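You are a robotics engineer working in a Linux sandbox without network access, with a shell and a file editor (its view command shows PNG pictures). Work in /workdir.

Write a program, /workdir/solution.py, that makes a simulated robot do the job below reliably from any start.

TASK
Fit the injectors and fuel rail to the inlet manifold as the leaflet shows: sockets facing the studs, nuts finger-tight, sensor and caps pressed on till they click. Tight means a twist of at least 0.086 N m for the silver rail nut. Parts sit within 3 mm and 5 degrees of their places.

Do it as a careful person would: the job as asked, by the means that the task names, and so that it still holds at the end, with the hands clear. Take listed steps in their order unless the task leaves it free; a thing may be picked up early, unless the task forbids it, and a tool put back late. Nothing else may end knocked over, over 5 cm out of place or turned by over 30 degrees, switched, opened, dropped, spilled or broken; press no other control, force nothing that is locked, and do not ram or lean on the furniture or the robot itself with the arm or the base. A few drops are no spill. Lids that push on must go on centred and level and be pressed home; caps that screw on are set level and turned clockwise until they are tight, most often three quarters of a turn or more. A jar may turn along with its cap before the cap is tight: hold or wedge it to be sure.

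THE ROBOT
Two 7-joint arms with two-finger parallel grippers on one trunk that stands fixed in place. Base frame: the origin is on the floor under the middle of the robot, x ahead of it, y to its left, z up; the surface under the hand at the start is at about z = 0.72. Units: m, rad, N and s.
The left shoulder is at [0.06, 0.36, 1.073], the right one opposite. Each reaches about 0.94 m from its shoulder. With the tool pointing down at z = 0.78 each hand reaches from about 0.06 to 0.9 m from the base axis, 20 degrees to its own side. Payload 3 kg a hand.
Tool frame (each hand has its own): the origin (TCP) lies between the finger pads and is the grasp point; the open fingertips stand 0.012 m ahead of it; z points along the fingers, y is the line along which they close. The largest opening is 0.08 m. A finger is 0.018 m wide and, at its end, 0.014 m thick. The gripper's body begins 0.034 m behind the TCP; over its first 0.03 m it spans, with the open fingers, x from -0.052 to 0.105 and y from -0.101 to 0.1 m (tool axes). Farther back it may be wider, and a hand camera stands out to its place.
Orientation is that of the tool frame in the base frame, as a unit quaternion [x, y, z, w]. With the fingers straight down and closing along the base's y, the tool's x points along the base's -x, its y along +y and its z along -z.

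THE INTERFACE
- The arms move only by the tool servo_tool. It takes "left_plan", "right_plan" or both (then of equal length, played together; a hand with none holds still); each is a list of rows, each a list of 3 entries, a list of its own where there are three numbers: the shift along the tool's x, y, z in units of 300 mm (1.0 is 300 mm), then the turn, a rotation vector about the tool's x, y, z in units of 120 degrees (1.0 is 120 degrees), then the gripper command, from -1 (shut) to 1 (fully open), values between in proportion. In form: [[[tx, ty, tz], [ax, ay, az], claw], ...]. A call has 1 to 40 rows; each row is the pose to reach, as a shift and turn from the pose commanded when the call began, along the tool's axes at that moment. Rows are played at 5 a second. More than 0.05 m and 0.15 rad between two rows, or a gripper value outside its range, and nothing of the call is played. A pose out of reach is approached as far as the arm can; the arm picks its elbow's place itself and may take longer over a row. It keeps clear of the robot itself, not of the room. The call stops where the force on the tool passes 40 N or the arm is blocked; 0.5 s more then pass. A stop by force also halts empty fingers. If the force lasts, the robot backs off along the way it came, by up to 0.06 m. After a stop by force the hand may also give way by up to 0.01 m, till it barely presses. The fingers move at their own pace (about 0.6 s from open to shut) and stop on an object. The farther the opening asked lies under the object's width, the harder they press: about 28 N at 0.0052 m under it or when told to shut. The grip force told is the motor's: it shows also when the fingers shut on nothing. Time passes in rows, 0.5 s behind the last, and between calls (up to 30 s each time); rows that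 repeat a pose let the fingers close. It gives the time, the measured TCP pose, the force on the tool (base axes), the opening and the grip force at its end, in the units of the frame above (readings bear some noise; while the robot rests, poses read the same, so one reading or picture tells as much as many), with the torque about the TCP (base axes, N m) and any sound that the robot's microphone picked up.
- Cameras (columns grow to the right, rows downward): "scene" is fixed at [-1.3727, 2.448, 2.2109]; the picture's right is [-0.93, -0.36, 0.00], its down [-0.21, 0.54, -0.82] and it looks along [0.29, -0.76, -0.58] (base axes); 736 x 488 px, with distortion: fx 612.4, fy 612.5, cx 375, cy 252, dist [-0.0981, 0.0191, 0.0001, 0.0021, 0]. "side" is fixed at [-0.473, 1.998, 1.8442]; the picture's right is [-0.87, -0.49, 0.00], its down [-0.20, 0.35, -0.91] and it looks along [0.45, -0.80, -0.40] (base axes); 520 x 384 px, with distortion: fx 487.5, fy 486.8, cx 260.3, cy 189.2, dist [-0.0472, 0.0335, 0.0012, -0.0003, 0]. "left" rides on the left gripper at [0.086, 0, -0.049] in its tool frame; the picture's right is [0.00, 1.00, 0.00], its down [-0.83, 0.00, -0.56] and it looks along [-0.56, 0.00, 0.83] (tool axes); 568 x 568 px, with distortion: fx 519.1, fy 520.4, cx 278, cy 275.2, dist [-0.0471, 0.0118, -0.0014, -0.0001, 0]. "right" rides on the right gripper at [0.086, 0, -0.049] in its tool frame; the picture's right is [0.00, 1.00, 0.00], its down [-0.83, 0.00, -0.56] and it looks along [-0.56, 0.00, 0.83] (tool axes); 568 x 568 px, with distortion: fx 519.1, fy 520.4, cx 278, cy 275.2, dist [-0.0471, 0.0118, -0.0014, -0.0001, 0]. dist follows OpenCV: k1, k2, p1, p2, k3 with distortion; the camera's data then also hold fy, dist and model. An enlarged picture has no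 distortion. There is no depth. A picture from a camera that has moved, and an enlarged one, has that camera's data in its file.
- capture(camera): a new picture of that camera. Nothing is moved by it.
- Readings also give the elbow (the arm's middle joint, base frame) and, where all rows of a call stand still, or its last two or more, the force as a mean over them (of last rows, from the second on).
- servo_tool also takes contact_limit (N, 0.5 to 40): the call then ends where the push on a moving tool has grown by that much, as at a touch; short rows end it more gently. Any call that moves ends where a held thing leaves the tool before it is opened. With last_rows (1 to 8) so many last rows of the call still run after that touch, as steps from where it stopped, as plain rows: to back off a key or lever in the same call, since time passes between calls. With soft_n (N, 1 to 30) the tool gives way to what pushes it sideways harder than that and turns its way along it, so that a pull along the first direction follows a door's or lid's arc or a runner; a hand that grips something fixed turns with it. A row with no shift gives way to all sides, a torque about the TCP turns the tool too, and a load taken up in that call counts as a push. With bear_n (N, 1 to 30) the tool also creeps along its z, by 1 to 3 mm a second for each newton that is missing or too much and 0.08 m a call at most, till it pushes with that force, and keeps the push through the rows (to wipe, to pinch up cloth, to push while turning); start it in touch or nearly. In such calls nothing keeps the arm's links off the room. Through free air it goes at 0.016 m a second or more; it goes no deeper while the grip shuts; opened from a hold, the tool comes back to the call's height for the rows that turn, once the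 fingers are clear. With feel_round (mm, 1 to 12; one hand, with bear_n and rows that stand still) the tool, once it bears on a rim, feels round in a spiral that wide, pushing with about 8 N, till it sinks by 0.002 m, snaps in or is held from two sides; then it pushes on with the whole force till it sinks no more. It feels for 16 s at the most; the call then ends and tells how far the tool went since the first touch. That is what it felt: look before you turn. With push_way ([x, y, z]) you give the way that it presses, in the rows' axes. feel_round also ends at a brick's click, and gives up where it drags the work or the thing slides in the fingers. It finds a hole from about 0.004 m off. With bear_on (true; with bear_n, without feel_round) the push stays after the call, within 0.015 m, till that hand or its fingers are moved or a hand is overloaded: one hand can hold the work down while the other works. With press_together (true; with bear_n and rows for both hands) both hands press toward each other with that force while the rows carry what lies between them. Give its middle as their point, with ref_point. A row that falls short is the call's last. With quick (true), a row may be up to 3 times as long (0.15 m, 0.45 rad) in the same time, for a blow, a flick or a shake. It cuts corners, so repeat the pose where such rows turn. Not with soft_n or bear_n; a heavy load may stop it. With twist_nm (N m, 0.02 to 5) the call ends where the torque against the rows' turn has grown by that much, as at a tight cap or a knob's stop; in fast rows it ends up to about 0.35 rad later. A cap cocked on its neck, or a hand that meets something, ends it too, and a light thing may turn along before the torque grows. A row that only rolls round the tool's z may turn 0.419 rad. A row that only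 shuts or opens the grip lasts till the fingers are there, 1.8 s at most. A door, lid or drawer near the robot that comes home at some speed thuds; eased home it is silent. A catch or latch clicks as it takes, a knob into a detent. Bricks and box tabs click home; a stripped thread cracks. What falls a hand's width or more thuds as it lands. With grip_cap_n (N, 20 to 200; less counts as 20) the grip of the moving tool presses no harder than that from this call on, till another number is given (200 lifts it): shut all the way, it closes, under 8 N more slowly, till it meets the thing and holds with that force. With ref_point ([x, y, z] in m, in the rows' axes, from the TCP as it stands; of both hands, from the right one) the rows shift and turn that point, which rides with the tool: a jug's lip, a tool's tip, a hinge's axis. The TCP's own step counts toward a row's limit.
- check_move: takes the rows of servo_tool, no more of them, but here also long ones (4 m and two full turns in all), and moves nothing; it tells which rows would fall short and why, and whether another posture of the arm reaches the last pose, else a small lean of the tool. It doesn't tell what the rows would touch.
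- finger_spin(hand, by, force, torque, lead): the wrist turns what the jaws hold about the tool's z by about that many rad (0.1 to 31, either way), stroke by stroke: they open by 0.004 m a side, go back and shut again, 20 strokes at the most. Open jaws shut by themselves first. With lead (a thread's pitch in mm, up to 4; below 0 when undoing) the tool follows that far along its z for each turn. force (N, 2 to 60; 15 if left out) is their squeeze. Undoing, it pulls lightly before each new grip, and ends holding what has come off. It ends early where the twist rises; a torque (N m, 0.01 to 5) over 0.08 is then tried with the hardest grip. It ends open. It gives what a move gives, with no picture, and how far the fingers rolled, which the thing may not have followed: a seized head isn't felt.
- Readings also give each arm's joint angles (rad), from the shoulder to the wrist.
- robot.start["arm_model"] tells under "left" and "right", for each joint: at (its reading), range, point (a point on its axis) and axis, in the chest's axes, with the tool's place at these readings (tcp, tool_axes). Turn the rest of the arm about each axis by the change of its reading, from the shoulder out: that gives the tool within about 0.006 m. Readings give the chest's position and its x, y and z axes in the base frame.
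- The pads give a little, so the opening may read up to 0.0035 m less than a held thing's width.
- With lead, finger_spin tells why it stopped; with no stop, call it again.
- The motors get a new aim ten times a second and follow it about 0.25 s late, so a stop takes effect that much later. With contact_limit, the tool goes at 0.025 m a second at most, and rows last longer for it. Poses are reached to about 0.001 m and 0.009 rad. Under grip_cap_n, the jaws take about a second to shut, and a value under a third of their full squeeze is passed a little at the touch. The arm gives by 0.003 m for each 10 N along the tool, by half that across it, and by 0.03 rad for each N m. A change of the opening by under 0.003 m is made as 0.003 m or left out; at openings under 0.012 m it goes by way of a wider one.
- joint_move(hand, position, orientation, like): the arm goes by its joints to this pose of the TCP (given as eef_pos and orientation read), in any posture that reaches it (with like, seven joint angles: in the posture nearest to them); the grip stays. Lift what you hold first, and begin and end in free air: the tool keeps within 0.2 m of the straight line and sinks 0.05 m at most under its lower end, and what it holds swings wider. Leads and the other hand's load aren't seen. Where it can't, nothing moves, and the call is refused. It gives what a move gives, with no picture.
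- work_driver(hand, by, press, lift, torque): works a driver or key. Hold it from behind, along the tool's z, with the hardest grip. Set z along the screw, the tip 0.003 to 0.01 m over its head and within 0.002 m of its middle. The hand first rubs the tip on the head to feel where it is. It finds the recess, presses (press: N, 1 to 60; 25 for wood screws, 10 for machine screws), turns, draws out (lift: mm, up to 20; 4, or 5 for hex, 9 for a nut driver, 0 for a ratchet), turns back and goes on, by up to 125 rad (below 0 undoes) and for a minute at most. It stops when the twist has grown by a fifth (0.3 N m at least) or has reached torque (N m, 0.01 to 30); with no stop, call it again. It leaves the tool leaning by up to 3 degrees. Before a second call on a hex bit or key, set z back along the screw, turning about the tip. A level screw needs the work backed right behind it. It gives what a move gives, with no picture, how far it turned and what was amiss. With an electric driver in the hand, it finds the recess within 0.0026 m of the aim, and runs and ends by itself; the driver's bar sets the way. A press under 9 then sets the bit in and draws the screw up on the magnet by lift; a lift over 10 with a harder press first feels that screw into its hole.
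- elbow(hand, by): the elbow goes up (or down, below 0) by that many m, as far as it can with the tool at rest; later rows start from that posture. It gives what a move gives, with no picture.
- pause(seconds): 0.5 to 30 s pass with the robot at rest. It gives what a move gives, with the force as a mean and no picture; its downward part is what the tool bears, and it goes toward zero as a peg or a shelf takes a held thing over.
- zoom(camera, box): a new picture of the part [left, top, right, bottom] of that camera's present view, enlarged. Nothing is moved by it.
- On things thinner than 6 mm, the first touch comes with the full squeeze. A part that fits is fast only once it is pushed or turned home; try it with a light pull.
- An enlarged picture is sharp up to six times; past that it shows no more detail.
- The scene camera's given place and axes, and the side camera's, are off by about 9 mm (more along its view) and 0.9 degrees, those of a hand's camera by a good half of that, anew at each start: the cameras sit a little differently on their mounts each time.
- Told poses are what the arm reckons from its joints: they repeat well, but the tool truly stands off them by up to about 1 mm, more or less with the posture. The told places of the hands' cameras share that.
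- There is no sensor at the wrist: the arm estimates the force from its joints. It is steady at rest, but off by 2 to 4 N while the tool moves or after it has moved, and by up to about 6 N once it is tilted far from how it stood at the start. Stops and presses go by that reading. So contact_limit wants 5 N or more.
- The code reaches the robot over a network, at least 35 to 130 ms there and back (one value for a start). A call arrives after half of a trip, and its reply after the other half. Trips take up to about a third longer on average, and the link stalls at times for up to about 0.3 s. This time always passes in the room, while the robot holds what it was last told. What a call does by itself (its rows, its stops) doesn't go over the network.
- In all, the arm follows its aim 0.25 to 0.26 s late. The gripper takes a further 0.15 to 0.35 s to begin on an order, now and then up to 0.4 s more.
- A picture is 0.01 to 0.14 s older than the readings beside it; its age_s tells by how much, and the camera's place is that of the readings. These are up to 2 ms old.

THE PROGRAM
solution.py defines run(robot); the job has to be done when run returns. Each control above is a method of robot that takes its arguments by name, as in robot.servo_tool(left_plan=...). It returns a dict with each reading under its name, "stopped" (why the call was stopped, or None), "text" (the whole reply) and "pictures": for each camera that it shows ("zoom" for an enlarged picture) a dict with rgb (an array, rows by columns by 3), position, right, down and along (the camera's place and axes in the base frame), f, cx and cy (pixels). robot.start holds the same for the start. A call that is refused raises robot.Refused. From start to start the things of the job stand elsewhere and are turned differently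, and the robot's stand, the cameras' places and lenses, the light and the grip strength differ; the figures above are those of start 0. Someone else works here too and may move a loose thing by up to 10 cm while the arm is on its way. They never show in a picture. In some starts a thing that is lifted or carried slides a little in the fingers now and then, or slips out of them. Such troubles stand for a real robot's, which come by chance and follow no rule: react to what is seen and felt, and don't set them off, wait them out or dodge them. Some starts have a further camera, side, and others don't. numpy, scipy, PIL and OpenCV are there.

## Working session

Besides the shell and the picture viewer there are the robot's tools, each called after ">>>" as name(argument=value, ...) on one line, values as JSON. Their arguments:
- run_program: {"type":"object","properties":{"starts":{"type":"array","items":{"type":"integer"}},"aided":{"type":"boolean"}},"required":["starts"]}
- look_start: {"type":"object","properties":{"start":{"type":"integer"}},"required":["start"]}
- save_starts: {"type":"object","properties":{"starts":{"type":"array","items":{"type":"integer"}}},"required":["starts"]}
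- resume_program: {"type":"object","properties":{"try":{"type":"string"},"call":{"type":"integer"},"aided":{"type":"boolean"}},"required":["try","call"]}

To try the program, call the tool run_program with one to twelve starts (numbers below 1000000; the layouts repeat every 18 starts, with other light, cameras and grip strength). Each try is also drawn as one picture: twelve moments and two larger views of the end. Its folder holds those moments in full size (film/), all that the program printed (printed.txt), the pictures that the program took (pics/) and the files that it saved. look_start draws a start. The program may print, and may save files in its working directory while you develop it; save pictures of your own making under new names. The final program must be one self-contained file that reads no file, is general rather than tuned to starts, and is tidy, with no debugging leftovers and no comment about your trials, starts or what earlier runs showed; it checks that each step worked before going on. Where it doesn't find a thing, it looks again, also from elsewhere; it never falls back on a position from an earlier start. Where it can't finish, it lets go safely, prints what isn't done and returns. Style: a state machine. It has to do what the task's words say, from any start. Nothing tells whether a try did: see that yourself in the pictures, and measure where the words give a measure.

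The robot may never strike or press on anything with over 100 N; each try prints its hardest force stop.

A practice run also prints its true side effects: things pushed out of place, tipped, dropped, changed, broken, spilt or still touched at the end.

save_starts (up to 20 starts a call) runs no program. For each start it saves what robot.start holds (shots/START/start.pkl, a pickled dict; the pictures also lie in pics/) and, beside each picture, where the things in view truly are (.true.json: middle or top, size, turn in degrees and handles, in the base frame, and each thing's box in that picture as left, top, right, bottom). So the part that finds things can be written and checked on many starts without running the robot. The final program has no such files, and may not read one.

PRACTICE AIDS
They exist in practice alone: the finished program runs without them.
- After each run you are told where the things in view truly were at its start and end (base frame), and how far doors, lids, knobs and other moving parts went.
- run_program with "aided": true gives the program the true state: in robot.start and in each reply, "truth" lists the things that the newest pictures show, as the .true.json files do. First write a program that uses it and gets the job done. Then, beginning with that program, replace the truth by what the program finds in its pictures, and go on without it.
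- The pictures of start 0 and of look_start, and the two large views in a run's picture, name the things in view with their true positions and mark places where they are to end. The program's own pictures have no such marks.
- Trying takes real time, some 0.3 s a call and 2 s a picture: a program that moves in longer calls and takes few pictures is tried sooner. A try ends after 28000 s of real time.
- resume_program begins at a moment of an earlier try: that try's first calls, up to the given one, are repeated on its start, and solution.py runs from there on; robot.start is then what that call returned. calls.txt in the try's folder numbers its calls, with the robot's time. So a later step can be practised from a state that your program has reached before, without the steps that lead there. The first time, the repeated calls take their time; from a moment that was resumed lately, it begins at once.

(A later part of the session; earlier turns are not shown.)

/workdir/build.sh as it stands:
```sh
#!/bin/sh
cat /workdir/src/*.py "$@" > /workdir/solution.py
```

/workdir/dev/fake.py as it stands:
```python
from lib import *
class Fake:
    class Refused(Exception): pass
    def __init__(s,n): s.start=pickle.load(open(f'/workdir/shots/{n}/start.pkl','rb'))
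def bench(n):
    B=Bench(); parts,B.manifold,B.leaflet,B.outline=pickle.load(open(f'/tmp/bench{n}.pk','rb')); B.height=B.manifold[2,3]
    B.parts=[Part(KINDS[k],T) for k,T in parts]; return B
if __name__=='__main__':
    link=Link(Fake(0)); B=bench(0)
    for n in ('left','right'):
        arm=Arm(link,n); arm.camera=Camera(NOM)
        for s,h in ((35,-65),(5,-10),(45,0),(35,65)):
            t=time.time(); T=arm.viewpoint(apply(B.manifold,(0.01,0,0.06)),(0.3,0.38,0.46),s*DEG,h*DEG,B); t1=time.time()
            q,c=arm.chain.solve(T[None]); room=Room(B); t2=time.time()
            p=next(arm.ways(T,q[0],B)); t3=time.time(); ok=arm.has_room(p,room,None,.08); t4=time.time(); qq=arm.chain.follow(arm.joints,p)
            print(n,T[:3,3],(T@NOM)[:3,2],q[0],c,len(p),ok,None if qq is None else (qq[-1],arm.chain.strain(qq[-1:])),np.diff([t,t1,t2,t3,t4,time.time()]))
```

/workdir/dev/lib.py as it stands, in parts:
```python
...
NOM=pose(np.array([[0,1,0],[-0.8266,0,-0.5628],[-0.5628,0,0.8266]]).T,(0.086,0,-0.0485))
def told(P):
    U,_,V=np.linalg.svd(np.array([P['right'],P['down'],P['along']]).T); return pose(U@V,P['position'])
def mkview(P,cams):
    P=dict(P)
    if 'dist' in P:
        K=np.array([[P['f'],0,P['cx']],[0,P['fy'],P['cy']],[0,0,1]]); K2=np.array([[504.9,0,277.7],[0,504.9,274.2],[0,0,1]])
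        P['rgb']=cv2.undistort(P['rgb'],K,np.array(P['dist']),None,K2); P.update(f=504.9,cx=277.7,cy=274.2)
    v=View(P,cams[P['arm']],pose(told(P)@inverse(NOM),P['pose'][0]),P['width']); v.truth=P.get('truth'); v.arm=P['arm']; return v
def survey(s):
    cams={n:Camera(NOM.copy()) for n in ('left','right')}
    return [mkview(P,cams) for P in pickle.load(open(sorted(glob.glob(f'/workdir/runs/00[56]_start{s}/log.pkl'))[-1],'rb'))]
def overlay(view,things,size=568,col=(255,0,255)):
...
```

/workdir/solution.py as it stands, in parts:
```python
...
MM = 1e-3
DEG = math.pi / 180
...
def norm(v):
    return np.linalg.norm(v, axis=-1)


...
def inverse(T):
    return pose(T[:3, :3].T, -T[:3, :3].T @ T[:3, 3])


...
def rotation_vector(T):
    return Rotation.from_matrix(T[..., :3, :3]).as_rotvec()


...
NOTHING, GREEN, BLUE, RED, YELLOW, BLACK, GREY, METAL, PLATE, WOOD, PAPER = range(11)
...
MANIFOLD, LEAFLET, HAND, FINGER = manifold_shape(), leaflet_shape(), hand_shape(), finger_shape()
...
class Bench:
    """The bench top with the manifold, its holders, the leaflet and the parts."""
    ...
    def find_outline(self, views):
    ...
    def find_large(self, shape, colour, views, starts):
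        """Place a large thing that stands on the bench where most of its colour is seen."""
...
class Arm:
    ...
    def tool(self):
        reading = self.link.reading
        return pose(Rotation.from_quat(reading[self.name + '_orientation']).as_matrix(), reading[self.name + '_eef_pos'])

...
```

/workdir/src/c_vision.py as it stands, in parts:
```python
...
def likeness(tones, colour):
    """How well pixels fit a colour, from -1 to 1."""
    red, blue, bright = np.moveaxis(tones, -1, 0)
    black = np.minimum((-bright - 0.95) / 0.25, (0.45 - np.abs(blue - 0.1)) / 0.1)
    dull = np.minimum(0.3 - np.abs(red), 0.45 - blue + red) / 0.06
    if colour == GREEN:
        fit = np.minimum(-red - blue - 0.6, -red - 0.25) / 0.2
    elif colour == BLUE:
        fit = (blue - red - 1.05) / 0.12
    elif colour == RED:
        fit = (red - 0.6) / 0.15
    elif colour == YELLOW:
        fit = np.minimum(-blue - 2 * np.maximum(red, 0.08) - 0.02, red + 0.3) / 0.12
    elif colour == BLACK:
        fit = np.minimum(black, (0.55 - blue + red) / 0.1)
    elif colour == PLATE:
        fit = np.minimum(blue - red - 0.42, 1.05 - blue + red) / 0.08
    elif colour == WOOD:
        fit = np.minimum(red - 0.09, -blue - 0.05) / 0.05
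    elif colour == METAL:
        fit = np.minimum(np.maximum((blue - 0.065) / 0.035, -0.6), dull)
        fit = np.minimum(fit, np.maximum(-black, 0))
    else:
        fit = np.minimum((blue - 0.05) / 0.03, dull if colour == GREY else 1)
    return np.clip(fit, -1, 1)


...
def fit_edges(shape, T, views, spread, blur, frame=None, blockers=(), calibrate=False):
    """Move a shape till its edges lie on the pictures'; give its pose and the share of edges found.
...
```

>>> run_program(starts=[1,2,3,4,5,6,7,8], aided=true)

```text
start 1: the program ran to its end; ended at 53 s after 36 calls; force stops 0; side effects: none; picture: runs/010_start1/film.png
truly, at the start (base frame, m): injector seal middle [0.734, 0.302, 0.726], turned 134.0 degrees; fuel injector middle [0.478, 0.269, 0.728], turned -31.0 degrees; injector seal middle [0.769, 0.23, 0.726], turned 174.0 degrees; fuel injector middle [0.732, 0.143, 0.728], turned 41.0 degrees; injector seal middle [0.441, 0.184, 0.726], turned -57.0 degrees; fuel injector middle [0.409, 0.107, 0.728], turned -75.0 degrees; rail spacer middle [0.54, -0.415, 0.735], turned -35.0 degrees; rail spacer middle [0.49, 0.057, 0.735], turned -137.0 degrees; fuel rail middle [0.673, -0.227, 0.74], turned 131.0 degrees; silver rail nut middle [0.537, -0.35, 0.725], turned 153.0 degrees; silver rail nut middle [0.475, -0.169, 0.725], turned -27.0 degrees; air sensor middle [0.397, 0.343, 0.731], turned 21.0 degrees; yellow vacuum cap middle [0.609, -0.431, 0.728], turned -168.0 degrees; red valve cap middle [0.531, 0.186, 0.728], turned -86.0 degrees
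truly, at the end (base frame, m): injector seal middle [0.734, 0.302, 0.726], turned 134.0 degrees; fuel injector middle [0.478, 0.269, 0.728], turned -31.0 degrees; injector seal middle [0.769, 0.23, 0.726], turned 174.0 degrees; fuel injector middle [0.732, 0.143, 0.728], turned 41.0 degrees; injector seal middle [0.441, 0.184, 0.726], turned -57.0 degrees; fuel injector middle [0.409, 0.107, 0.728], turned -75.0 degrees; rail spacer middle [0.54, -0.415, 0.735], turned -35.0 degrees; rail spacer middle [0.49, 0.057, 0.735], turned -137.0 degrees; fuel rail middle [0.673, -0.227, 0.74], turned 131.0 degrees; silver rail nut middle [0.537, -0.35, 0.725], turned 153.0 degrees; silver rail nut middle [0.475, -0.169, 0.725], turned -27.0 degrees; air sensor middle [0.397, 0.343, 0.731], turned 21.0 degrees; yellow vacuum cap middle [0.609, -0.431, 0.728], turned -168.0 degrees; red valve cap middle [0.531, 0.186, 0.728], turned -86.0 degrees

start 2: the program ran to its end; ended at 49 s after 36 calls; force stops 0; side effects: none; picture: runs/010_start2/film.png
truly, at the start (base frame, m): fuel injector middle [0.78, 0.467, 0.728], turned 173.0 degrees; injector seal middle [0.86, 0.291, 0.726], turned 86.0 degrees; fuel injector middle [0.553, 0.274, 0.728], turned -58.0 degrees; injector seal middle [0.822, 0.401, 0.726], turned 149.0 degrees; fuel injector middle [0.545, 0.17, 0.728], turned -33.0 degrees; rail spacer middle [0.562, 0.067, 0.735], turned 128.0 degrees; rail spacer middle [0.568, -0.011, 0.735], turned -4.0 degrees; fuel rail middle [0.779, -0.155, 0.74], turned -106.0 degrees; silver rail nut middle [0.751, -0.434, 0.725], turned -61.0 degrees; air sensor middle [0.614, 0.426, 0.731], turned 134.0 degrees; yellow vacuum cap middle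 [0.668, -0.284, 0.728], turned -54.0 degrees; red valve cap middle [0.657, 0.399, 0.728], turned 62.0 degrees
truly, at the end (base frame, m): injector seal middle [0.768, 0.545, 0.726], turned -72.0 degrees; fuel injector middle [0.78, 0.467, 0.728], turned 173.0 degrees; injector seal middle [0.86, 0.291, 0.726], turned 86.0 degrees; fuel injector middle [0.553, 0.274, 0.728], turned -58.0 degrees; injector seal middle [0.822, 0.401, 0.726], turned 149.0 degrees; fuel injector middle [0.545, 0.17, 0.728], turned -33.0 degrees; rail spacer middle [0.562, 0.067, 0.735], turned 128.0 degrees; rail spacer middle [0.568, -0.011, 0.735], turned -4.0 degrees; fuel rail middle [0.779, -0.155, 0.74], turned -106.0 degrees; silver rail nut middle [0.751, -0.434, 0.725], turned -61.0 degrees; air sensor middle [0.614, 0.426, 0.731], turned 134.0 degrees; yellow vacuum cap middle [0.668, -0.284, 0.728], turned -54.0 degrees; red valve cap middle [0.657, 0.399, 0.728], turned 62.0 degrees

start 3: the program ran to its end; ended at 49 s after 36 calls; force stops 0; side effects: none; picture: runs/010_start3/film.png
truly, at the start (base frame, m): injector seal middle [0.474, 0.424, 0.726], turned 42.0 degrees; fuel injector middle [0.451, 0.308, 0.728], turned -15.0 degrees; injector seal middle [0.674, 0.313, 0.726], turned 12.0 degrees; fuel injector middle [0.732, 0.321, 0.728], turned 33.0 degrees; injector seal middle [0.712, 0.42, 0.726], turned -113.0 degrees; fuel injector middle [0.465, 0.197, 0.728], turned -164.0 degrees; rail spacer middle [0.576, -0.161, 0.735], turned 30.0 degrees; rail spacer middle [0.724, 0.168, 0.735], turned -23.0 degrees; fuel rail middle [0.741, -0.119, 0.74], turned 94.0 degrees; silver rail nut middle [0.666, -0.195, 0.725], turned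 -78.0 degrees; silver rail nut middle [0.664, -0.093, 0.725], turned 61.0 degrees; air sensor middle [0.543, 0.278, 0.731], turned 17.0 degrees; yellow vacuum cap middle [0.579, -0.279, 0.728], turned -20.0 degrees; red valve cap middle [0.736, 0.542, 0.728], turned -22.0 degrees
truly, at the end (base frame, m): injector seal middle [0.474, 0.424, 0.726], turned 42.0 degrees; fuel injector middle [0.451, 0.308, 0.728], turned -15.0 degrees; injector seal middle [0.674, 0.313, 0.726], turned 12.0 degrees; fuel injector middle [0.732, 0.321, 0.728], turned 33.0 degrees; injector seal middle [0.712, 0.42, 0.726], turned -113.0 degrees; fuel injector middle [0.465, 0.197, 0.728], turned -164.0 degrees; rail spacer middle [0.576, -0.161, 0.735], turned 30.0 degrees; rail spacer middle [0.724, 0.168, 0.735], turned -23.0 degrees; fuel rail middle [0.741, -0.119, 0.74], turned 94.0 degrees; silver rail nut middle [0.666, -0.195, 0.725], turned -78.0 degrees; silver rail nut middle [0.664, -0.093, 0.725], turned 61.0 degrees; air sensor middle [0.543, 0.278, 0.731], turned 17.0 degrees; yellow vacuum cap middle [0.579, -0.279, 0.728], turned -20.0 degrees; red valve cap middle [0.736, 0.542, 0.728], turned -22.0 degrees

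start 4: the program ran to its end; ended at 47 s after 34 calls; force stops 0; side effects: none; picture: runs/010_start4/film.png
truly, at the start (base frame, m): injector seal middle [0.503, 0.64, 0.726], turned -172.0 degrees; fuel injector middle [0.361, 0.405, 0.728], turned -176.0 degrees; injector seal middle [0.504, 0.547, 0.726], turned -74.0 degrees; fuel injector middle [0.588, 0.335, 0.728], turned -90.0 degrees; injector seal middle [0.73, 0.463, 0.726], turned -143.0 degrees; fuel injector middle [0.435, 0.199, 0.728], turned 2.0 degrees; rail spacer middle [0.668, 0.016, 0.735], turned -82.0 degrees; rail spacer middle [0.473, -0.002, 0.735], turned 48.0 degrees; fuel rail middle [0.724, -0.177, 0.74], turned 75.0 degrees; silver rail nut middle [0.566, -0.085, 0.725], turned 177.0 degrees; silver rail nut middle [0.508, -0.166, 0.725], turned -168.0 degrees; air sensor middle [0.369, 0.288, 0.731], turned 157.0 degrees; yellow vacuum cap middle [0.608, -0.294, 0.728], turned -26.0 degrees; red valve cap middle [0.444, 0.543, 0.728], turned -14.0 degrees
truly, at the end (base frame, m): injector seal middle [0.503, 0.64, 0.726], turned -172.0 degrees; fuel injector middle [0.361, 0.405, 0.728], turned -176.0 degrees; injector seal middle [0.504, 0.547, 0.726], turned -74.0 degrees; fuel injector middle [0.588, 0.335, 0.728], turned -90.0 degrees; injector seal middle [0.73, 0.463, 0.726], turned -143.0 degrees; fuel injector middle [0.435, 0.199, 0.728], turned 2.0 degrees; rail spacer middle [0.668, 0.016, 0.735], turned -82.0 degrees; fuel rail middle [0.724, -0.177, 0.74], turned 75.0 degrees; air sensor middle [0.369, 0.288, 0.731], turned 157.0 degrees; yellow vacuum cap middle [0.608, -0.294, 0.728], turned -26.0 degrees; red valve cap middle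 [0.444, 0.543, 0.728], turned -14.0 degrees

start 5: the program ran to its end; ended at 49 s after 34 calls; force stops 0; side effects: none; picture: runs/010_start5/film.png
truly, at the start (base frame, m): injector seal middle [0.828, 0.177, 0.726], turned 98.0 degrees; fuel injector middle [0.513, 0.403, 0.728], turned -137.0 degrees; injector seal middle [0.514, 0.284, 0.726], turned -176.0 degrees; fuel injector middle [0.898, 0.329, 0.728], turned 29.0 degrees; injector seal middle [0.593, 0.152, 0.726], turned 168.0 degrees; fuel injector middle [0.52, 0.064, 0.728], turned 13.0 degrees; rail spacer middle [0.763, -0.186, 0.735], turned -48.0 degrees; rail spacer middle [0.755, -0.247, 0.735], turned 109.0 degrees; fuel rail middle [0.692, -0.303, 0.74], turned -89.0 degrees; silver rail nut middle [0.828, -0.356, 0.725], turned -174.0 degrees; silver rail nut middle [0.598, -0.203, 0.725], turned -32.0 degrees; air sensor middle [0.627, 0.35, 0.731], turned 63.0 degrees; yellow vacuum cap middle [0.497, -0.267, 0.728], turned -165.0 degrees; red valve cap middle [0.655, 0.187, 0.728], turned -107.0 degrees
truly, at the end (base frame, m): injector seal middle [0.828, 0.177, 0.726], turned 98.0 degrees; fuel injector middle [0.513, 0.403, 0.728], turned -137.0 degrees; injector seal middle [0.514, 0.284, 0.726], turned -176.0 degrees; fuel injector middle [0.898, 0.329, 0.728], turned 29.0 degrees; injector seal middle [0.593, 0.152, 0.726], turned 168.0 degrees; fuel injector middle [0.52, 0.064, 0.728], turned 13.0 degrees; rail spacer middle [0.763, -0.186, 0.735], turned -48.0 degrees; rail spacer middle [0.755, -0.247, 0.735], turned 109.0 degrees; fuel rail middle [0.692, -0.303, 0.74], turned -89.0 degrees; silver rail nut middle [0.828, -0.356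, 0.725], turned -174.0 degrees; silver rail nut middle [0.598, -0.203, 0.725], turned -32.0 degrees; air sensor middle [0.627, 0.35, 0.731], turned 63.0 degrees; yellow vacuum cap middle [0.497, -0.267, 0.728], turned -165.0 degrees; red valve cap middle [0.655, 0.187, 0.728], turned -107.0 degrees

start 6: the program ran to its end; ended at 51 s after 34 calls; force stops 0; side effects: none; picture: runs/010_start6/film.png
truly, at the start (base frame, m): injector seal middle [0.612, 0.368, 0.726], turned -71.0 degrees; fuel injector middle [0.673, 0.473, 0.748], turned 165.0 degrees; injector seal middle [0.576, 0.291, 0.726], turned 41.0 degrees; fuel injector middle [0.406, 0.455, 0.728], turned -56.0 degrees; injector seal middle [0.572, 0.247, 0.726], turned -16.0 degrees; fuel injector middle [0.601, 0.607, 0.728], turned -74.0 degrees; rail spacer middle [0.444, 0.072, 0.735], turned -63.0 degrees; rail spacer middle [0.415, -0.226, 0.735], turned 146.0 degrees; fuel rail middle [0.646, -0.202, 0.74], turned -88.0 degrees; silver rail nut middle [0.426, -0.041, 0.725], turned 75.0 degrees; silver rail nut middle [0.562, -0.31, 0.725], turned 125.0 degrees; air sensor middle [0.586, 0.504, 0.731], turned -173.0 degrees; yellow vacuum cap middle [0.731, -0.111, 0.728], turned 169.0 degrees; red valve cap middle [0.391, 0.244, 0.728], turned 37.0 degrees
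truly, at the end (base frame, m): injector seal middle [0.612, 0.368, 0.726], turned -71.0 degrees; fuel injector middle [0.673, 0.473, 0.748], turned 165.0 degrees; injector seal middle [0.576, 0.291, 0.726], turned 41.0 degrees; fuel injector middle [0.406, 0.455, 0.728], turned -56.0 degrees; injector seal middle [0.572, 0.247, 0.726], turned -16.0 degrees; fuel injector middle [0.601, 0.607, 0.728], turned -74.0 degrees; rail spacer middle [0.444, 0.072, 0.735], turned -63.0 degrees; rail spacer middle [0.415, -0.226, 0.735], turned 146.0 degrees; fuel rail middle [0.646, -0.202, 0.74], turned -88.0 degrees; silver rail nut middle [0.426, -0.041, 0.725], turned 75.0 degrees; silver rail nut middle [0.562, -0.31, 0.725], turned 125.0 degrees; air sensor middle [0.586, 0.504, 0.731], turned -173.0 degrees; yellow vacuum cap middle [0.731, -0.111, 0.728], turned 169.0 degrees; red valve cap middle [0.391, 0.244, 0.728], turned 37.0 degrees

start 7: the program ran to its end; ended at 50 s after 36 calls; force stops 0; side effects: none; picture: runs/010_start7/film.png
truly, at the start (base frame, m): injector seal middle [0.452, 0.113, 0.726], turned -170.0 degrees; fuel injector middle [0.658, 0.191, 0.728], turned -81.0 degrees; injector seal middle [0.64, 0.522, 0.726], turned 14.0 degrees; fuel injector middle [0.553, 0.406, 0.728], turned 9.0 degrees; injector seal middle [0.506, 0.152, 0.726], turned -112.0 degrees; fuel injector middle [0.608, -0.092, 0.734], turned -57.0 degrees; rail spacer middle [0.555, 0.193, 0.735], turned -131.0 degrees; rail spacer middle [0.446, 0.054, 0.735], turned 11.0 degrees; fuel rail middle [0.6, -0.238, 0.74], turned 146.0 degrees; silver rail nut middle [0.758, -0.221, 0.725], turned -113.0 degrees; silver rail nut middle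 [0.652, -0.411, 0.725], turned 63.0 degrees; air sensor middle [0.743, 0.377, 0.731], turned 117.0 degrees; yellow vacuum cap middle [0.482, -0.016, 0.728], turned 114.0 degrees; red valve cap middle [0.511, 0.384, 0.728], turned 130.0 degrees; leaflet middle [0.91, -0.033, 0.853], turned -87.0 degrees
truly, at the end (base frame, m): injector seal middle [0.452, 0.113, 0.726], turned -170.0 degrees; fuel injector middle [0.658, 0.191, 0.728], turned -81.0 degrees; injector seal middle [0.64, 0.522, 0.726], turned 14.0 degrees; fuel injector middle [0.553, 0.406, 0.728], turned 9.0 degrees; injector seal middle [0.506, 0.152, 0.726], turned -112.0 degrees; fuel injector middle [0.608, -0.092, 0.734], turned -57.0 degrees; rail spacer middle [0.555, 0.193, 0.735], turned -131.0 degrees; rail spacer middle [0.446, 0.054, 0.735], turned 11.0 degrees; fuel rail middle [0.6, -0.238, 0.74], turned 146.0 degrees; silver rail nut middle [0.758, -0.221, 0.725], turned -113.0 degrees; silver rail nut middle [0.652, -0.411, 0.725], turned 63.0 degrees; air sensor middle [0.743, 0.377, 0.731], turned 117.0 degrees; yellow vacuum cap middle [0.482, -0.016, 0.728], turned 114.0 degrees; red valve cap middle [0.511, 0.384, 0.728], turned 130.0 degrees

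start 8: the program ran to its end; ended at 50 s after 36 calls; force stops 0; side effects: none; picture: runs/010_start8/film.png
truly, at the start (base frame, m): injector seal middle [0.469, 0.012, 0.726], turned 75.0 degrees; fuel injector middle [0.747, 0.491, 0.728], turned 19.0 degrees; injector seal middle [0.423, 0.252, 0.726], turned 139.0 degrees; fuel injector middle [0.405, 0.075, 0.728], turned -139.0 degrees; injector seal middle [0.538, 0.252, 0.726], turned -64.0 degrees; fuel injector middle [0.798, 0.381, 0.728], turned -29.0 degrees; rail spacer middle [0.727, -0.196, 0.735], turned 57.0 degrees; rail spacer middle [0.393, -0.166, 0.735], turned 49.0 degrees; fuel rail middle [0.557, -0.177, 0.74], turned -103.0 degrees; silver rail nut middle [0.655, -0.331, 0.725], turned 121.0 degrees; silver rail nut middle [0.348, -0.094, 0.725], turned -161.0 degrees; air sensor middle [0.41, 0.387, 0.731], turned -93.0 degrees; yellow vacuum cap middle [0.465, -0.078, 0.728], turned 78.0 degrees; red valve cap middle [0.502, 0.315, 0.728], turned -154.0 degrees
truly, at the end (base frame, m): injector seal middle [0.469, 0.012, 0.726], turned 75.0 degrees; fuel injector middle [0.747, 0.491, 0.728], turned 19.0 degrees; injector seal middle [0.423, 0.252, 0.726], turned 139.0 degrees; fuel injector middle [0.405, 0.075, 0.728], turned -139.0 degrees; injector seal middle [0.538, 0.252, 0.726], turned -64.0 degrees; fuel injector middle [0.798, 0.381, 0.728], turned -29.0 degrees; rail spacer middle [0.727, -0.196, 0.735], turned 57.0 degrees; rail spacer middle [0.393, -0.166, 0.735], turned 49.0 degrees; fuel rail middle [0.557, -0.177, 0.74], turned -103.0 degrees; silver rail nut middle [0.655, -0.331, 0.725], turned 121.0 degrees; silver rail nut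 middle [0.348, -0.094, 0.725], turned -161.0 degrees; air sensor middle [0.41, 0.387, 0.731], turned -93.0 degrees; yellow vacuum cap middle [0.465, -0.078, 0.728], turned 78.0 degrees; red valve cap middle [0.502, 0.315, 0.728], turned -154.0 degrees
```

>>> run_program(starts=[9,10,11,12,13,14,16,17], aided=true)

```text
start 9: the program ran to its end; ended at 48 s after 34 calls; force stops 0; side effects: none; picture: runs/011_start9/film.png
truly, at the start (base frame, m): injector seal middle [0.573, 0.269, 0.726], turned 64.0 degrees; fuel injector middle [0.753, 0.318, 0.728], turned 7.0 degrees; injector seal middle [0.461, 0.008, 0.726], turned -94.0 degrees; fuel injector middle [0.66, 0.103, 0.728], turned -53.0 degrees; fuel injector middle [0.515, 0.169, 0.728], turned -149.0 degrees; rail spacer middle [0.502, -0.097, 0.735], turned -167.0 degrees; rail spacer middle [0.687, -0.246, 0.735], turned 142.0 degrees; fuel rail middle [0.678, -0.553, 0.74], turned -11.0 degrees; silver rail nut middle [0.395, -0.306, 0.725], turned -70.0 degrees; silver rail nut middle [0.597, -0.408, 0.725], turned -89.0 degrees; air sensor middle [0.792, 0.146, 0.731], turned -19.0 degrees; yellow vacuum cap middle [0.543, -0.279, 0.728], turned 106.0 degrees; red valve cap middle [0.57, 0.198, 0.728], turned 113.0 degrees
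truly, at the end (base frame, m): injector seal middle [0.573, 0.269, 0.726], turned 64.0 degrees; fuel injector middle [0.753, 0.318, 0.728], turned 7.0 degrees; injector seal middle [0.461, 0.008, 0.726], turned -94.0 degrees; fuel injector middle [0.66, 0.103, 0.728], turned -53.0 degrees; fuel injector middle [0.515, 0.169, 0.728], turned -149.0 degrees; rail spacer middle [0.502, -0.097, 0.735], turned -167.0 degrees; rail spacer middle [0.687, -0.246, 0.735], turned 142.0 degrees; fuel rail middle [0.678, -0.553, 0.74], turned -11.0 degrees; silver rail nut middle [0.395, -0.306, 0.725], turned -70.0 degrees; silver rail nut middle [0.597, -0.408, 0.725], turned -89.0 degrees; air sensor middle [0.792, 0.146, 0.731], turned -19.0 degrees; yellow vacuum cap middle [0.543, -0.279, 0.728], turned 106.0 degrees; red valve cap middle [0.57, 0.198, 0.728], turned 113.0 degrees

start 10: the program ran to its end; ended at 50 s after 36 calls; force stops 0; side effects: none; picture: runs/011_start10/film.png
truly, at the start (base frame, m): injector seal middle [0.711, 0.133, 0.726], turned 138.0 degrees; fuel injector middle [0.559, 0.266, 0.728], turned 174.0 degrees; injector seal middle [0.723, 0.188, 0.726], turned -75.0 degrees; fuel injector middle [0.67, 0.503, 0.728], turned -179.0 degrees; injector seal middle [0.716, 0.262, 0.726], turned -150.0 degrees; fuel injector middle [0.609, 0.183, 0.728], turned -87.0 degrees; rail spacer middle [0.515, -0.272, 0.735], turned 108.0 degrees; rail spacer middle [0.433, -0.126, 0.735], turned -142.0 degrees; fuel rail middle [0.608, -0.249, 0.74], turned -90.0 degrees; silver rail nut middle [0.769, -0.266, 0.725], turned -43.0 degrees; silver rail nut middle [0.749, -0.211, 0.725], turned 170.0 degrees; air sensor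 middle [0.435, 0.115, 0.731], turned -51.0 degrees; yellow vacuum cap middle [0.452, -0.182, 0.728], turned -93.0 degrees; red valve cap middle [0.433, 0.236, 0.728], turned 162.0 degrees
truly, at the end (base frame, m): injector seal middle [0.711, 0.133, 0.726], turned 138.0 degrees; fuel injector middle [0.559, 0.266, 0.728], turned 174.0 degrees; injector seal middle [0.723, 0.188, 0.726], turned -75.0 degrees; fuel injector middle [0.67, 0.503, 0.728], turned -179.0 degrees; injector seal middle [0.716, 0.262, 0.726], turned -150.0 degrees; fuel injector middle [0.609, 0.183, 0.728], turned -87.0 degrees; rail spacer middle [0.515, -0.272, 0.735], turned 108.0 degrees; rail spacer middle [0.433, -0.126, 0.735], turned -142.0 degrees; fuel rail middle [0.608, -0.249, 0.74], turned -90.0 degrees; silver rail nut middle [0.769, -0.266, 0.725], turned -43.0 degrees; silver rail nut middle [0.749, -0.211, 0.725], turned 170.0 degrees; air sensor middle [0.435, 0.115, 0.731], turned -51.0 degrees; yellow vacuum cap middle [0.452, -0.182, 0.728], turned -93.0 degrees; red valve cap middle [0.433, 0.236, 0.728], turned 162.0 degrees

start 11: the program ran to its end; ended at 51 s after 36 calls; force stops 0; side effects: none; picture: runs/011_start11/film.png
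truly, at the start (base frame, m): injector seal middle [0.538, 0.447, 0.726], turned -53.0 degrees; fuel injector middle [0.607, 0.172, 0.756], turned 32.0 degrees; injector seal middle [0.429, 0.603, 0.726], turned 34.0 degrees; fuel injector middle [0.71, 0.437, 0.728], turned -112.0 degrees; injector seal middle [0.526, 0.562, 0.726], turned -87.0 degrees; fuel injector middle [0.462, 0.318, 0.728], turned -111.0 degrees; rail spacer middle [0.473, 0.026, 0.735], turned -147.0 degrees; rail spacer middle [0.638, -0.201, 0.735], turned 86.0 degrees; fuel rail middle [0.485, -0.306, 0.74], turned -20.0 degrees; silver rail nut middle [0.485, 0.159, 0.725], turned -25.0 degrees; silver rail nut middle [0.647, -0.067, 0.725], turned 0.0 degrees; air sensor middle [0.495, 0.39, 0.731], turned -71.0 degrees; yellow vacuum cap middle [0.683, -0.173, 0.728], turned -12.0 degrees; red valve cap middle [0.694, 0.302, 0.728], turned -32.0 degrees
truly, at the end (base frame, m): injector seal middle [0.538, 0.447, 0.726], turned -53.0 degrees; fuel injector middle [0.607, 0.172, 0.756], turned 32.0 degrees; injector seal middle [0.429, 0.603, 0.726], turned 34.0 degrees; fuel injector middle [0.71, 0.437, 0.728], turned -112.0 degrees; injector seal middle [0.526, 0.562, 0.726], turned -87.0 degrees; fuel injector middle [0.462, 0.318, 0.728], turned -111.0 degrees; rail spacer middle [0.473, 0.026, 0.735], turned -147.0 degrees; rail spacer middle [0.638, -0.201, 0.735], turned 86.0 degrees; fuel rail middle [0.485, -0.306, 0.74], turned -20.0 degrees; silver rail nut middle [0.485, 0.159, 0.725], turned -25.0 degrees; silver rail nut middle [0.647, -0.067, 0.725], turned 0.0 degrees; air sensor middle [0.495, 0.39, 0.731], turned -71.0 degrees; yellow vacuum cap middle [0.683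, -0.173, 0.728], turned -12.0 degrees; red valve cap middle [0.694, 0.302, 0.728], turned -32.0 degrees

start 12: the program ran to its end; ended at 47 s after 34 calls; force stops 0; side effects: none; picture: runs/011_start12/film.png
truly, at the start (base frame, m): injector seal middle [0.716, 0.496, 0.726], turned 94.0 degrees; fuel injector middle [0.668, 0.288, 0.729], turned -60.0 degrees; injector seal middle [0.751, 0.186, 0.726], turned 48.0 degrees; fuel injector middle [0.806, 0.55, 0.728], turned 175.0 degrees; injector seal middle [0.492, 0.532, 0.726], turned 145.0 degrees; fuel injector middle [0.5, 0.202, 0.728], turned -22.0 degrees; rail spacer middle [0.501, -0.231, 0.735], turned 44.0 degrees; rail spacer middle [0.459, 0.094, 0.735], turned 63.0 degrees; fuel rail middle [0.73, -0.27, 0.74], turned 91.0 degrees; silver rail nut middle [0.718, -0.049, 0.725], turned -172.0 degrees; silver rail nut middle [0.645, -0.193, 0.725], turned 109.0 degrees; air sensor middle [0.564, 0.333, 0.731], turned 151.0 degrees; yellow vacuum cap middle [0.435, 0.035, 0.728], turned 146.0 degrees; red valve cap middle [0.563, 0.388, 0.728], turned 178.0 degrees; leaflet middle [0.898, 0.035, 0.853], turned -85.0 degrees
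truly, at the end (base frame, m): injector seal middle [0.716, 0.496, 0.726], turned 94.0 degrees; fuel injector middle [0.668, 0.288, 0.729], turned -60.0 degrees; injector seal middle [0.751, 0.186, 0.726], turned 48.0 degrees; fuel injector middle [0.806, 0.55, 0.728], turned 175.0 degrees; injector seal middle [0.492, 0.532, 0.726], turned 145.0 degrees; fuel injector middle [0.5, 0.202, 0.728], turned -22.0 degrees; rail spacer middle [0.501, -0.231, 0.735], turned 44.0 degrees; rail spacer middle [0.459, 0.094, 0.735], turned 63.0 degrees; fuel rail middle [0.73, -0.27, 0.74], turned 91.0 degrees; silver rail nut middle [0.718, -0.049, 0.725], turned -172.0 degrees; silver rail nut middle [0.645, -0.193, 0.725], turned 109.0 degrees; air sensor middle [0.564, 0.333, 0.731], turned 151.0 degrees; yellow vacuum cap middle [0.435, 0.035, 0.728], turned 146.0 degrees; red valve cap middle [0.563, 0.388, 0.728], turned 178.0 degrees

start 13: the program ran to its end; ended at 50 s after 36 calls; force stops 0; side effects: none; picture: runs/011_start13/film.png
truly, at the start (base frame, m): injector seal middle [0.434, 0.448, 0.726], turned 19.0 degrees; fuel injector middle [0.688, 0.6, 0.728], turned -89.0 degrees; injector seal middle [0.658, 0.354, 0.726], turned -168.0 degrees; fuel injector middle [0.48, 0.597, 0.728], turned 47.0 degrees; injector seal middle [0.386, 0.336, 0.726], turned -147.0 degrees; fuel injector middle [0.465, 0.137, 0.728], turned 62.0 degrees; rail spacer middle [0.626, -0.037, 0.735], turned 7.0 degrees; fuel rail middle [0.743, -0.267, 0.74], turned 5.0 degrees; silver rail nut middle [0.795, -0.152, 0.725], turned 125.0 degrees; air sensor middle [0.557, 0.405, 0.731], turned 113.0 degrees; red valve cap middle [0.696,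 0.38, 0.728], turned 14.0 degrees
truly, at the end (base frame, m): injector seal middle [0.434, 0.448, 0.726], turned 19.0 degrees; fuel injector middle [0.688, 0.6, 0.728], turned -89.0 degrees; injector seal middle [0.658, 0.354, 0.726], turned -168.0 degrees; fuel injector middle [0.48, 0.597, 0.728], turned 47.0 degrees; injector seal middle [0.386, 0.336, 0.726], turned -147.0 degrees; fuel injector middle [0.465, 0.137, 0.728], turned 62.0 degrees; rail spacer middle [0.626, -0.037, 0.735], turned 7.0 degrees; rail spacer middle [0.417, 0.062, 0.735], turned -46.0 degrees; fuel rail middle [0.743, -0.267, 0.74], turned 5.0 degrees; silver rail nut middle [0.459, -0.229, 0.725], turned -9.0 degrees; silver rail nut middle [0.795, -0.152, 0.725], turned 125.0 degrees; air sensor middle [0.557, 0.405, 0.731], turned 113.0 degrees; red valve cap middle [0.696, 0.38, 0.728], turned 14.0 degrees

start 14: the program ran to its end; ended at 47 s after 34 calls; force stops 0; side effects: none; picture: runs/011_start14/film.png
truly, at the start (base frame, m): injector seal middle [0.449, 0.33, 0.726], turned 163.0 degrees; fuel injector middle [0.667, 0.285, 0.728], turned -84.0 degrees; injector seal middle [0.683, 0.583, 0.726], turned 42.0 degrees; fuel injector middle [0.493, 0.261, 0.728], turned 82.0 degrees; injector seal middle [0.885, 0.451, 0.726], turned -50.0 degrees; fuel injector middle [0.487, 0.095, 0.728], turned 40.0 degrees; rail spacer middle [0.634, -0.091, 0.735], turned -41.0 degrees; rail spacer middle [0.765, 0.056, 0.735], turned -114.0 degrees; fuel rail middle [0.755, -0.198, 0.74], turned 108.0 degrees; silver rail nut middle [0.521, -0.325, 0.725], turned -66.0 degrees; silver rail nut middle [0.66, -0.329, 0.725], turned 151.0 degrees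; air sensor middle [0.807, 0.552, 0.731], turned -34.0 degrees
truly, at the end (base frame, m): injector seal middle [0.449, 0.33, 0.726], turned 163.0 degrees; fuel injector middle [0.667, 0.285, 0.728], turned -84.0 degrees; injector seal middle [0.683, 0.583, 0.726], turned 42.0 degrees; fuel injector middle [0.493, 0.261, 0.728], turned 82.0 degrees; injector seal middle [0.885, 0.451, 0.726], turned -50.0 degrees; fuel injector middle [0.487, 0.095, 0.728], turned 40.0 degrees; rail spacer middle [0.765, 0.056, 0.735], turned -114.0 degrees; fuel rail middle [0.755, -0.198, 0.74], turned 108.0 degrees; silver rail nut middle [0.521, -0.325, 0.725], turned -66.0 degrees; silver rail nut middle [0.66, -0.329, 0.725], turned 151.0 degrees; air sensor middle [0.807, 0.552, 0.731], turned -34.0 degrees

start 16: the program ran to its end; ended at 52 s after 36 calls; force stops 0; side effects: none; picture: runs/011_start16/film.png
truly, at the start (base frame, m): injector seal middle [0.516, 0.035, 0.726], turned -66.0 degrees; fuel injector middle [0.681, 0.604, 0.728], turned -1.0 degrees; injector seal middle [0.791, 0.427, 0.726], turned 145.0 degrees; fuel injector middle [0.553, 0.412, 0.728], turned 96.0 degrees; injector seal middle [0.585, 0.357, 0.726], turned -157.0 degrees; fuel injector middle [0.557, 0.51, 0.728], turned 59.0 degrees; rail spacer middle [0.383, 0.026, 0.735], turned 137.0 degrees; rail spacer middle [0.67, -0.359, 0.735], turned -120.0 degrees; fuel rail middle [0.719, -0.213, 0.74], turned -97.0 degrees; silver rail nut middle [0.52, -0.05, 0.725], turned 99.0 degrees; silver rail nut middle [0.457, -0.036, 0.725], turned -126.0 degrees; air sensor middle [0.754, 0.489, 0.731], turned -136.0 degrees; yellow vacuum cap middle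 [0.571, -0.145, 0.728], turned -74.0 degrees; red valve cap middle [0.535, 0.089, 0.728], turned 57.0 degrees; leaflet middle [0.882, 0.176, 0.853], turned -88.0 degrees
truly, at the end (base frame, m): injector seal middle [0.516, 0.035, 0.726], turned -66.0 degrees; fuel injector middle [0.681, 0.604, 0.728], turned -1.0 degrees; injector seal middle [0.791, 0.427, 0.726], turned 145.0 degrees; fuel injector middle [0.553, 0.412, 0.728], turned 96.0 degrees; injector seal middle [0.585, 0.357, 0.726], turned -157.0 degrees; fuel injector middle [0.557, 0.51, 0.728], turned 59.0 degrees; rail spacer middle [0.383, 0.026, 0.735], turned 137.0 degrees; rail spacer middle [0.67, -0.359, 0.735], turned -120.0 degrees; fuel rail middle [0.719, -0.213, 0.74], turned -97.0 degrees; silver rail nut middle [0.52, -0.05, 0.725], turned 99.0 degrees; silver rail nut middle [0.457, -0.036, 0.725], turned -126.0 degrees; air sensor middle [0.754, 0.489, 0.731], turned -136.0 degrees; yellow vacuum cap middle [0.571, -0.145, 0.728], turned -74.0 degrees; red valve cap middle [0.535, 0.089, 0.728], turned 57.0 degrees

start 17: the program ran to its end; ended at 52 s after 38 calls; force stops 0; side effects: none; picture: runs/011_start17/film.png
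truly, at the start (base frame, m): injector seal middle [0.745, 0.308, 0.726], turned -35.0 degrees; fuel injector middle [0.746, 0.411, 0.728], turned -33.0 degrees; injector seal middle [0.525, 0.375, 0.726], turned 175.0 degrees; fuel injector middle [0.574, 0.012, 0.734], turned 98.0 degrees; fuel injector middle [0.7, 0.118, 0.728], turned 65.0 degrees; rail spacer middle [0.726, -0.062, 0.735], turned 133.0 degrees; rail spacer middle [0.38, -0.038, 0.735], turned -115.0 degrees; fuel rail middle [0.616, -0.315, 0.74], turned -101.0 degrees; silver rail nut middle [0.756, -0.113, 0.725], turned 37.0 degrees; silver rail nut middle [0.441, -0.079, 0.725], turned -49.0 degrees; air sensor middle [0.477, 0.185, 0.731], turned -72.0 degrees; yellow vacuum cap middle [0.492, -0.234, 0.728], turned -126.0 degrees; red valve cap middle [0.714, 0.191, 0.728], turned -118.0 degrees
truly, at the end (base frame, m): injector seal middle [0.745, 0.308, 0.726], turned -35.0 degrees; fuel injector middle [0.746, 0.411, 0.728], turned -33.0 degrees; injector seal middle [0.525, 0.375, 0.726], turned 175.0 degrees; fuel injector middle [0.574, 0.012, 0.734], turned 98.0 degrees; fuel injector middle [0.7, 0.118, 0.728], turned 65.0 degrees; rail spacer middle [0.726, -0.062, 0.735], turned 133.0 degrees; rail spacer middle [0.38, -0.038, 0.735], turned -115.0 degrees; fuel rail middle [0.616, -0.315, 0.74], turned -101.0 degrees; silver rail nut middle [0.756, -0.113, 0.725], turned 37.0 degrees; silver rail nut middle [0.441, -0.079, 0.725], turned -49.0 degrees; air sensor middle [0.477, 0.185, 0.731], turned -72.0 degrees; yellow vacuum cap middle [0.492, -0.234, 0.728], turned -126.0 degrees; red valve cap middle [0.714, 0.191, 0.728], turned -118.0 degrees
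```

```bash
cd /workdir
python3 - <<'EOF'
s=open('/workdir/dev/lib.py').read()
s=s.replace("runs/00[56]_start{s}/log.pkl'))[-1]","runs/0[01][901]_start{s}/log.pkl'))[-1]")
s=s.replace("v.arm=P['arm']; return v","v.arm=P['arm']; v.tag=P['tag']; v.P=P; return v")
open('/workdir/dev/lib.py','w').write(s)
s=open('/workdir/src/c_vision.py').read()
s=s.replace("""    black = np.minimum((-bright - 0.95) / 0.25, (0.45 - np.abs(blue - 0.1)) / 0.1)
""","""    black = (-bright - 0.9) / 0.25
""").replace("fit = np.minimum(black, (0.55 - blue + red) / 0.1)","fit = np.minimum(black, np.minimum((blue - 0.03) / 0.05, (0.45 - blue + red) / 0.08))")
open('/workdir/src/c_vision.py','w').write(s)
EOF
cat > dev/t_cal.py <<'EOF'
from lib import *
for s in eval(sys.argv[1]):
    V=survey(s); B=Bench(); B.find_outline(V[:8]); M=B.find_large(MANIFOLD,PLATE,V[:8],[0.02])
    for arm in ('left','right'):
        vs=[v for v in V if v.arm==arm and v.tag=='cal']; cam=vs[0].camera
        d=np.array([told(v.P)[:3,3]-(v.tool@NOM)[:3,3] for v in V if v.arm==arm])*1000
        T,f=fit_edges(MANIFOLD,M,vs,(10,10,3,.01,.01,3),4*MM,calibrate=True)
        m=inverse(NOM)@cam.mount
        res=[fit_edges(MANIFOLD,T,[v],(3,3,3,.01,.01,1),1*MM) for v in vs]
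        print(s,arm[0],len(vs),T[:3,3]*1000,'%.2f f%.2f'%(rotation_vector(T)[2]/DEG,f),'m',m[:3,3]*1000,rotation_vector(m)*1000,'res',np.array([norm(r[0][:3,3]-T[:3,3]) for r in res])*1000,'d',d.mean(0),d.std(0).max().round(2))
EOF
cd dev; time python3 t_cal.py "range(18)"
```

```text
0 l 4 [627.52 131.01 718.66] 0.22 f0.63 m [-1.32  1.57 -6.04] [ 4.08 -0.38  3.79] res [0.45 0.56 0.36 0.52] d [-0.52 -1.    0.14] 0.23
0 r 4 [628.47 130.76 718.96] 0.01 f0.69 m [1.16 2.   1.74] [ 5.92  8.79 -0.35] res [0.45 0.36 0.3  0.12] d [ 0.14 -0.11 -0.31] 0.34
1 l 4 [577.78 -19.9  719.01] -0.04 f0.68 m [ 2.14 -1.49  3.44] [-1.6  14.42  7.74] res [0.25 0.23 0.22 0.34] d [0.17 0.81 0.26] 0.32
1 r 4 [578.01 -19.61 719.78] -0.03 f0.69 m [ 4.91 -2.1  -6.87] [ 0.23 -0.36 -6.35] res [0.43 0.42 0.57 0.43] d [-0.   -0.1  -0.18] 0.36
2 l 4 [678.21  80.61 719.57] 0.13 f0.69 m [ 0.49 -1.46  3.42] [3.04 4.32 3.36] res [0.39 0.13 0.19 0.27] d [1.09 0.29 0.16] 0.23
2 r 4 [678.76  80.49 719.47] 0.01 f0.65 m [ 3.    5.61 -8.96] [  2.83 -11.39  -2.83] res [0.35 0.24 0.33 0.31] d [-0.03  0.2  -0.32] 0.23
3 l 4 [578.19  80.71 719.46] 0.09 f0.67 m [ 1.92  0.73 -2.28] [9.56 5.06 7.71] res [0.33 0.39 0.2  0.47] d [-0.22  0.77  0.11] 0.2
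3 r 4 [578.15  80.17 719.35] 0.09 f0.69 m [ 0.78 -0.73 -4.17] [ 0.29 -1.78  4.3 ] res [0.23 0.51 0.1  0.29] d [-0.05  0.03 -0.26] 0.29
4 l 4 [578.02 179.87 718.93] -0.06 f0.65 m [-4.19 -0.37 -9.38] [-4.45 -0.38  2.81] res [0.18 0.61 0.26 0.29] d [ 0.15 -0.86  0.17] 0.17
4 r 4 [577.92 180.32 719.91] 0.06 f0.65 m [-0.04 -1.55 18.43] [-8.84  0.4   0.46] res [0.28 0.38 0.17 0.28] d [ 0.15  0.16 -0.44] 0.21
5 l 4 [677.89 -19.51 719.45] 0.08 f0.68 m [ 2.09 -3.22 -3.32] [2.7  3.88 1.76] res [0.19 0.48 0.4  0.51] d [ 0.8  -0.46  0.18] 0.26
5 r 4 [677.38 -18.83 719.16] 0.23 f0.65 m [-0.39  0.3  -1.64] [7.77 5.6  5.66] res [0.17 0.19 0.17 0.44] d [ 0.2   0.08 -0.28] 0.3
6 l 4 [628.05  80.59 719.27] 0.02 f0.62 m [ 3.56  1.14 -2.17] [13.    4.22  3.83] res [0.21 0.53 0.2  0.52] d [-0.53 -0.25  0.2 ] 0.19
6 r 4 [627.99  80.6  719.16] -0.08 f0.69 m [ 4.48  0.19 -3.2 ] [-2.99 -1.21 -4.06] res [0.2  0.13 0.18 0.41] d [ 0.16 -0.13 -0.14] 0.19
7 l 4 [627.96  30.26 719.4 ] 0.18 f0.67 m [-5.04  4.82 -1.95] [5.32 0.89 1.38] res [0.19 0.48 0.38 0.27] d [-0.95  0.02  0.13] 0.16
7 r 4 [627.96  30.39 719.54] 0.08 f0.65 m [ 1.13 -3.45 10.81] [11.35  0.14  4.01] res [0.31 0.38 0.16 0.11] d [ 0.03 -0.01 -0.39] 0.22
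8 l 4 [577.91  79.74 719.44] 0.14 f0.62 m [-0.94 -2.86  6.66] [ 0.95  0.9  -1.28] res [0.37 0.44 0.27 0.73] d [0.72 0.5  0.44] 0.31
8 r 4 [579.92  81.77 719.31] 0.02 f0.49 m [-2.31  2.8   2.1 ] [15.57 -9.88  3.79] res [1.06 0.33 1.24 3.11] d [ 0.19 -0.12 -0.07] 0.29
9 l 4 [627.97 -69.56 719.14] 0.11 f0.66 m [-3.68  1.18  6.28] [ 0.29 -3.29  4.47] res [0.32 0.16 0.3  0.31] d [0.6  0.75 0.1 ] 0.25
9 r 4 [627.89 -69.06 719.77] 0.15 f0.66 m [ 1.33  0.43 -5.86] [-2.03 -0.18  8.11] res [0.11 0.41 0.23 0.33] d [-0.    0.09 -0.26] 0.26
10 l 4 [578.12  30.16 719.13] 0.13 f0.68 m [-1.72  1.57 12.45] [-1.03  3.82  6.16] res [0.3  0.36 0.14 0.35] d [-0.54  0.4   0.32] 0.19
10 r 4 [578.6   29.94 718.96] 0.04 f0.67 m [ 1.18  1.66 -0.54] [ 6.23 -2.61 -4.4 ] res [0.28 0.34 0.31 0.44] d [ 0.15  0.09 -0.06] 0.28
11 l 4 [578.23 130.6  719.21] 0.19 f0.69 m [  3.12   0.9  -11.29] [-1.18 -2.86 -0.39] res [0.37 0.48 0.3  0.69] d [0.57 1.09 0.11] 0.3
11 r 4 [578.51 130.02 719.75] 0.11 f0.62 m [-2.09 -2.6   4.96] [-3.55  4.42 -1.09] res [0.37 0.27 0.11 0.28] d [ 0.01  0.02 -0.65] 0.21
12 l 4 [628.87 129.78 720.56] 0.16 f0.64 m [-1.86  3.64  6.25] [  3.34   1.28 -11.52] res [0.6  0.24 0.32 0.58] d [1.17 0.28 0.32] 0.26
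12 r 4 [628.06 130.38 719.09] -0.13 f0.67 m [-3.77  0.55 -7.04] [-0.84  3.22  1.93] res [0.47 0.13 0.12 0.41] d [ 0.05  0.17 -0.45] 0.21
13 l 4 [577.91 130.35 719.46] 0.01 f0.62 m [  1.48  -0.14 -12.69] [-3.17  1.78 -9.67] res [0.15 0.33 0.27 0.2 ] d [ 0.67 -0.66  0.15] 0.24
13 r 4 [578.01 130.33 718.86] 0.05 f0.67 m [ 0.95  4.46 -7.01] [-1.09 -1.15 -3.9 ] res [0.05 0.49 0.22 0.35] d [ 0.11  0.15 -0.37] 0.17
14 l 4 [627.94 130.21 719.13] 0.16 f0.63 m [-1.03  1.76  2.7 ] [ 7.79 -0.64  3.01] res [0.04 0.42 0.18 0.29] d [0.91 0.34 0.4 ] 0.31
14 r 4 [627.9  131.31 718.32] 0.11 f0.68 m [-4.36 -3.22 -9.51] [ 6.56 -1.74 -1.28] res [0.23 0.2  0.25 0.44] d [ 0.1   0.18 -0.09] 0.23
15 l 4 [ 628.48 -169.16  718.78] -0.17 f0.70 m [-1.43 -0.56 -6.18] [-5.46 -5.66  5.79] res [0.29 0.21 0.33 0.27] d [-0.5   0.26  0.28] 0.34
15 r 4 [ 628.31 -169.65  719.55] 0.06 f0.59 m [-4.51  4.13 -3.69] [4.06 3.92 0.76] res [0.31 0.43 0.34 0.39] d [ 0.26 -0.08 -0.07] 0.27
16 l 4 [628.04  80.05 719.22] 0.03 f0.60 m [-1.09 -2.69 -8.55] [-1.56 -4.    1.18] res [0.18 0.32 0.21 0.3 ] d [-0.79 -0.42  0.14] 0.23
16 r 4 [628.03  80.23 718.94] 0.01 f0.69 m [ 1.44  1.95 -4.8 ] [ 0.08  6.43 -3.48] res [0.19 0.15 0.23 0.27] d [ 0.12 -0.11 -0.22] 0.18
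17 l 4 [578.26 -20.45 719.7 ] 0.22 f0.64 m [-3.59 -0.2  -0.69] [5.49 5.39 7.41] res [0.59 0.61 0.48 0.53] d [1.06 0.72 0.06] 0.27
17 r 4 [577.98 -18.88 719.25] 0.08 f0.65 m [-2.46  2.52 -4.72] [ 0.57 13.43 -2.76] res [0.08 0.54 0.18 0.46] d [-0.05  0.11 -0.51] 0.17
real	1m32.533s
user	2m1.159s
sys	0m0.641s
```

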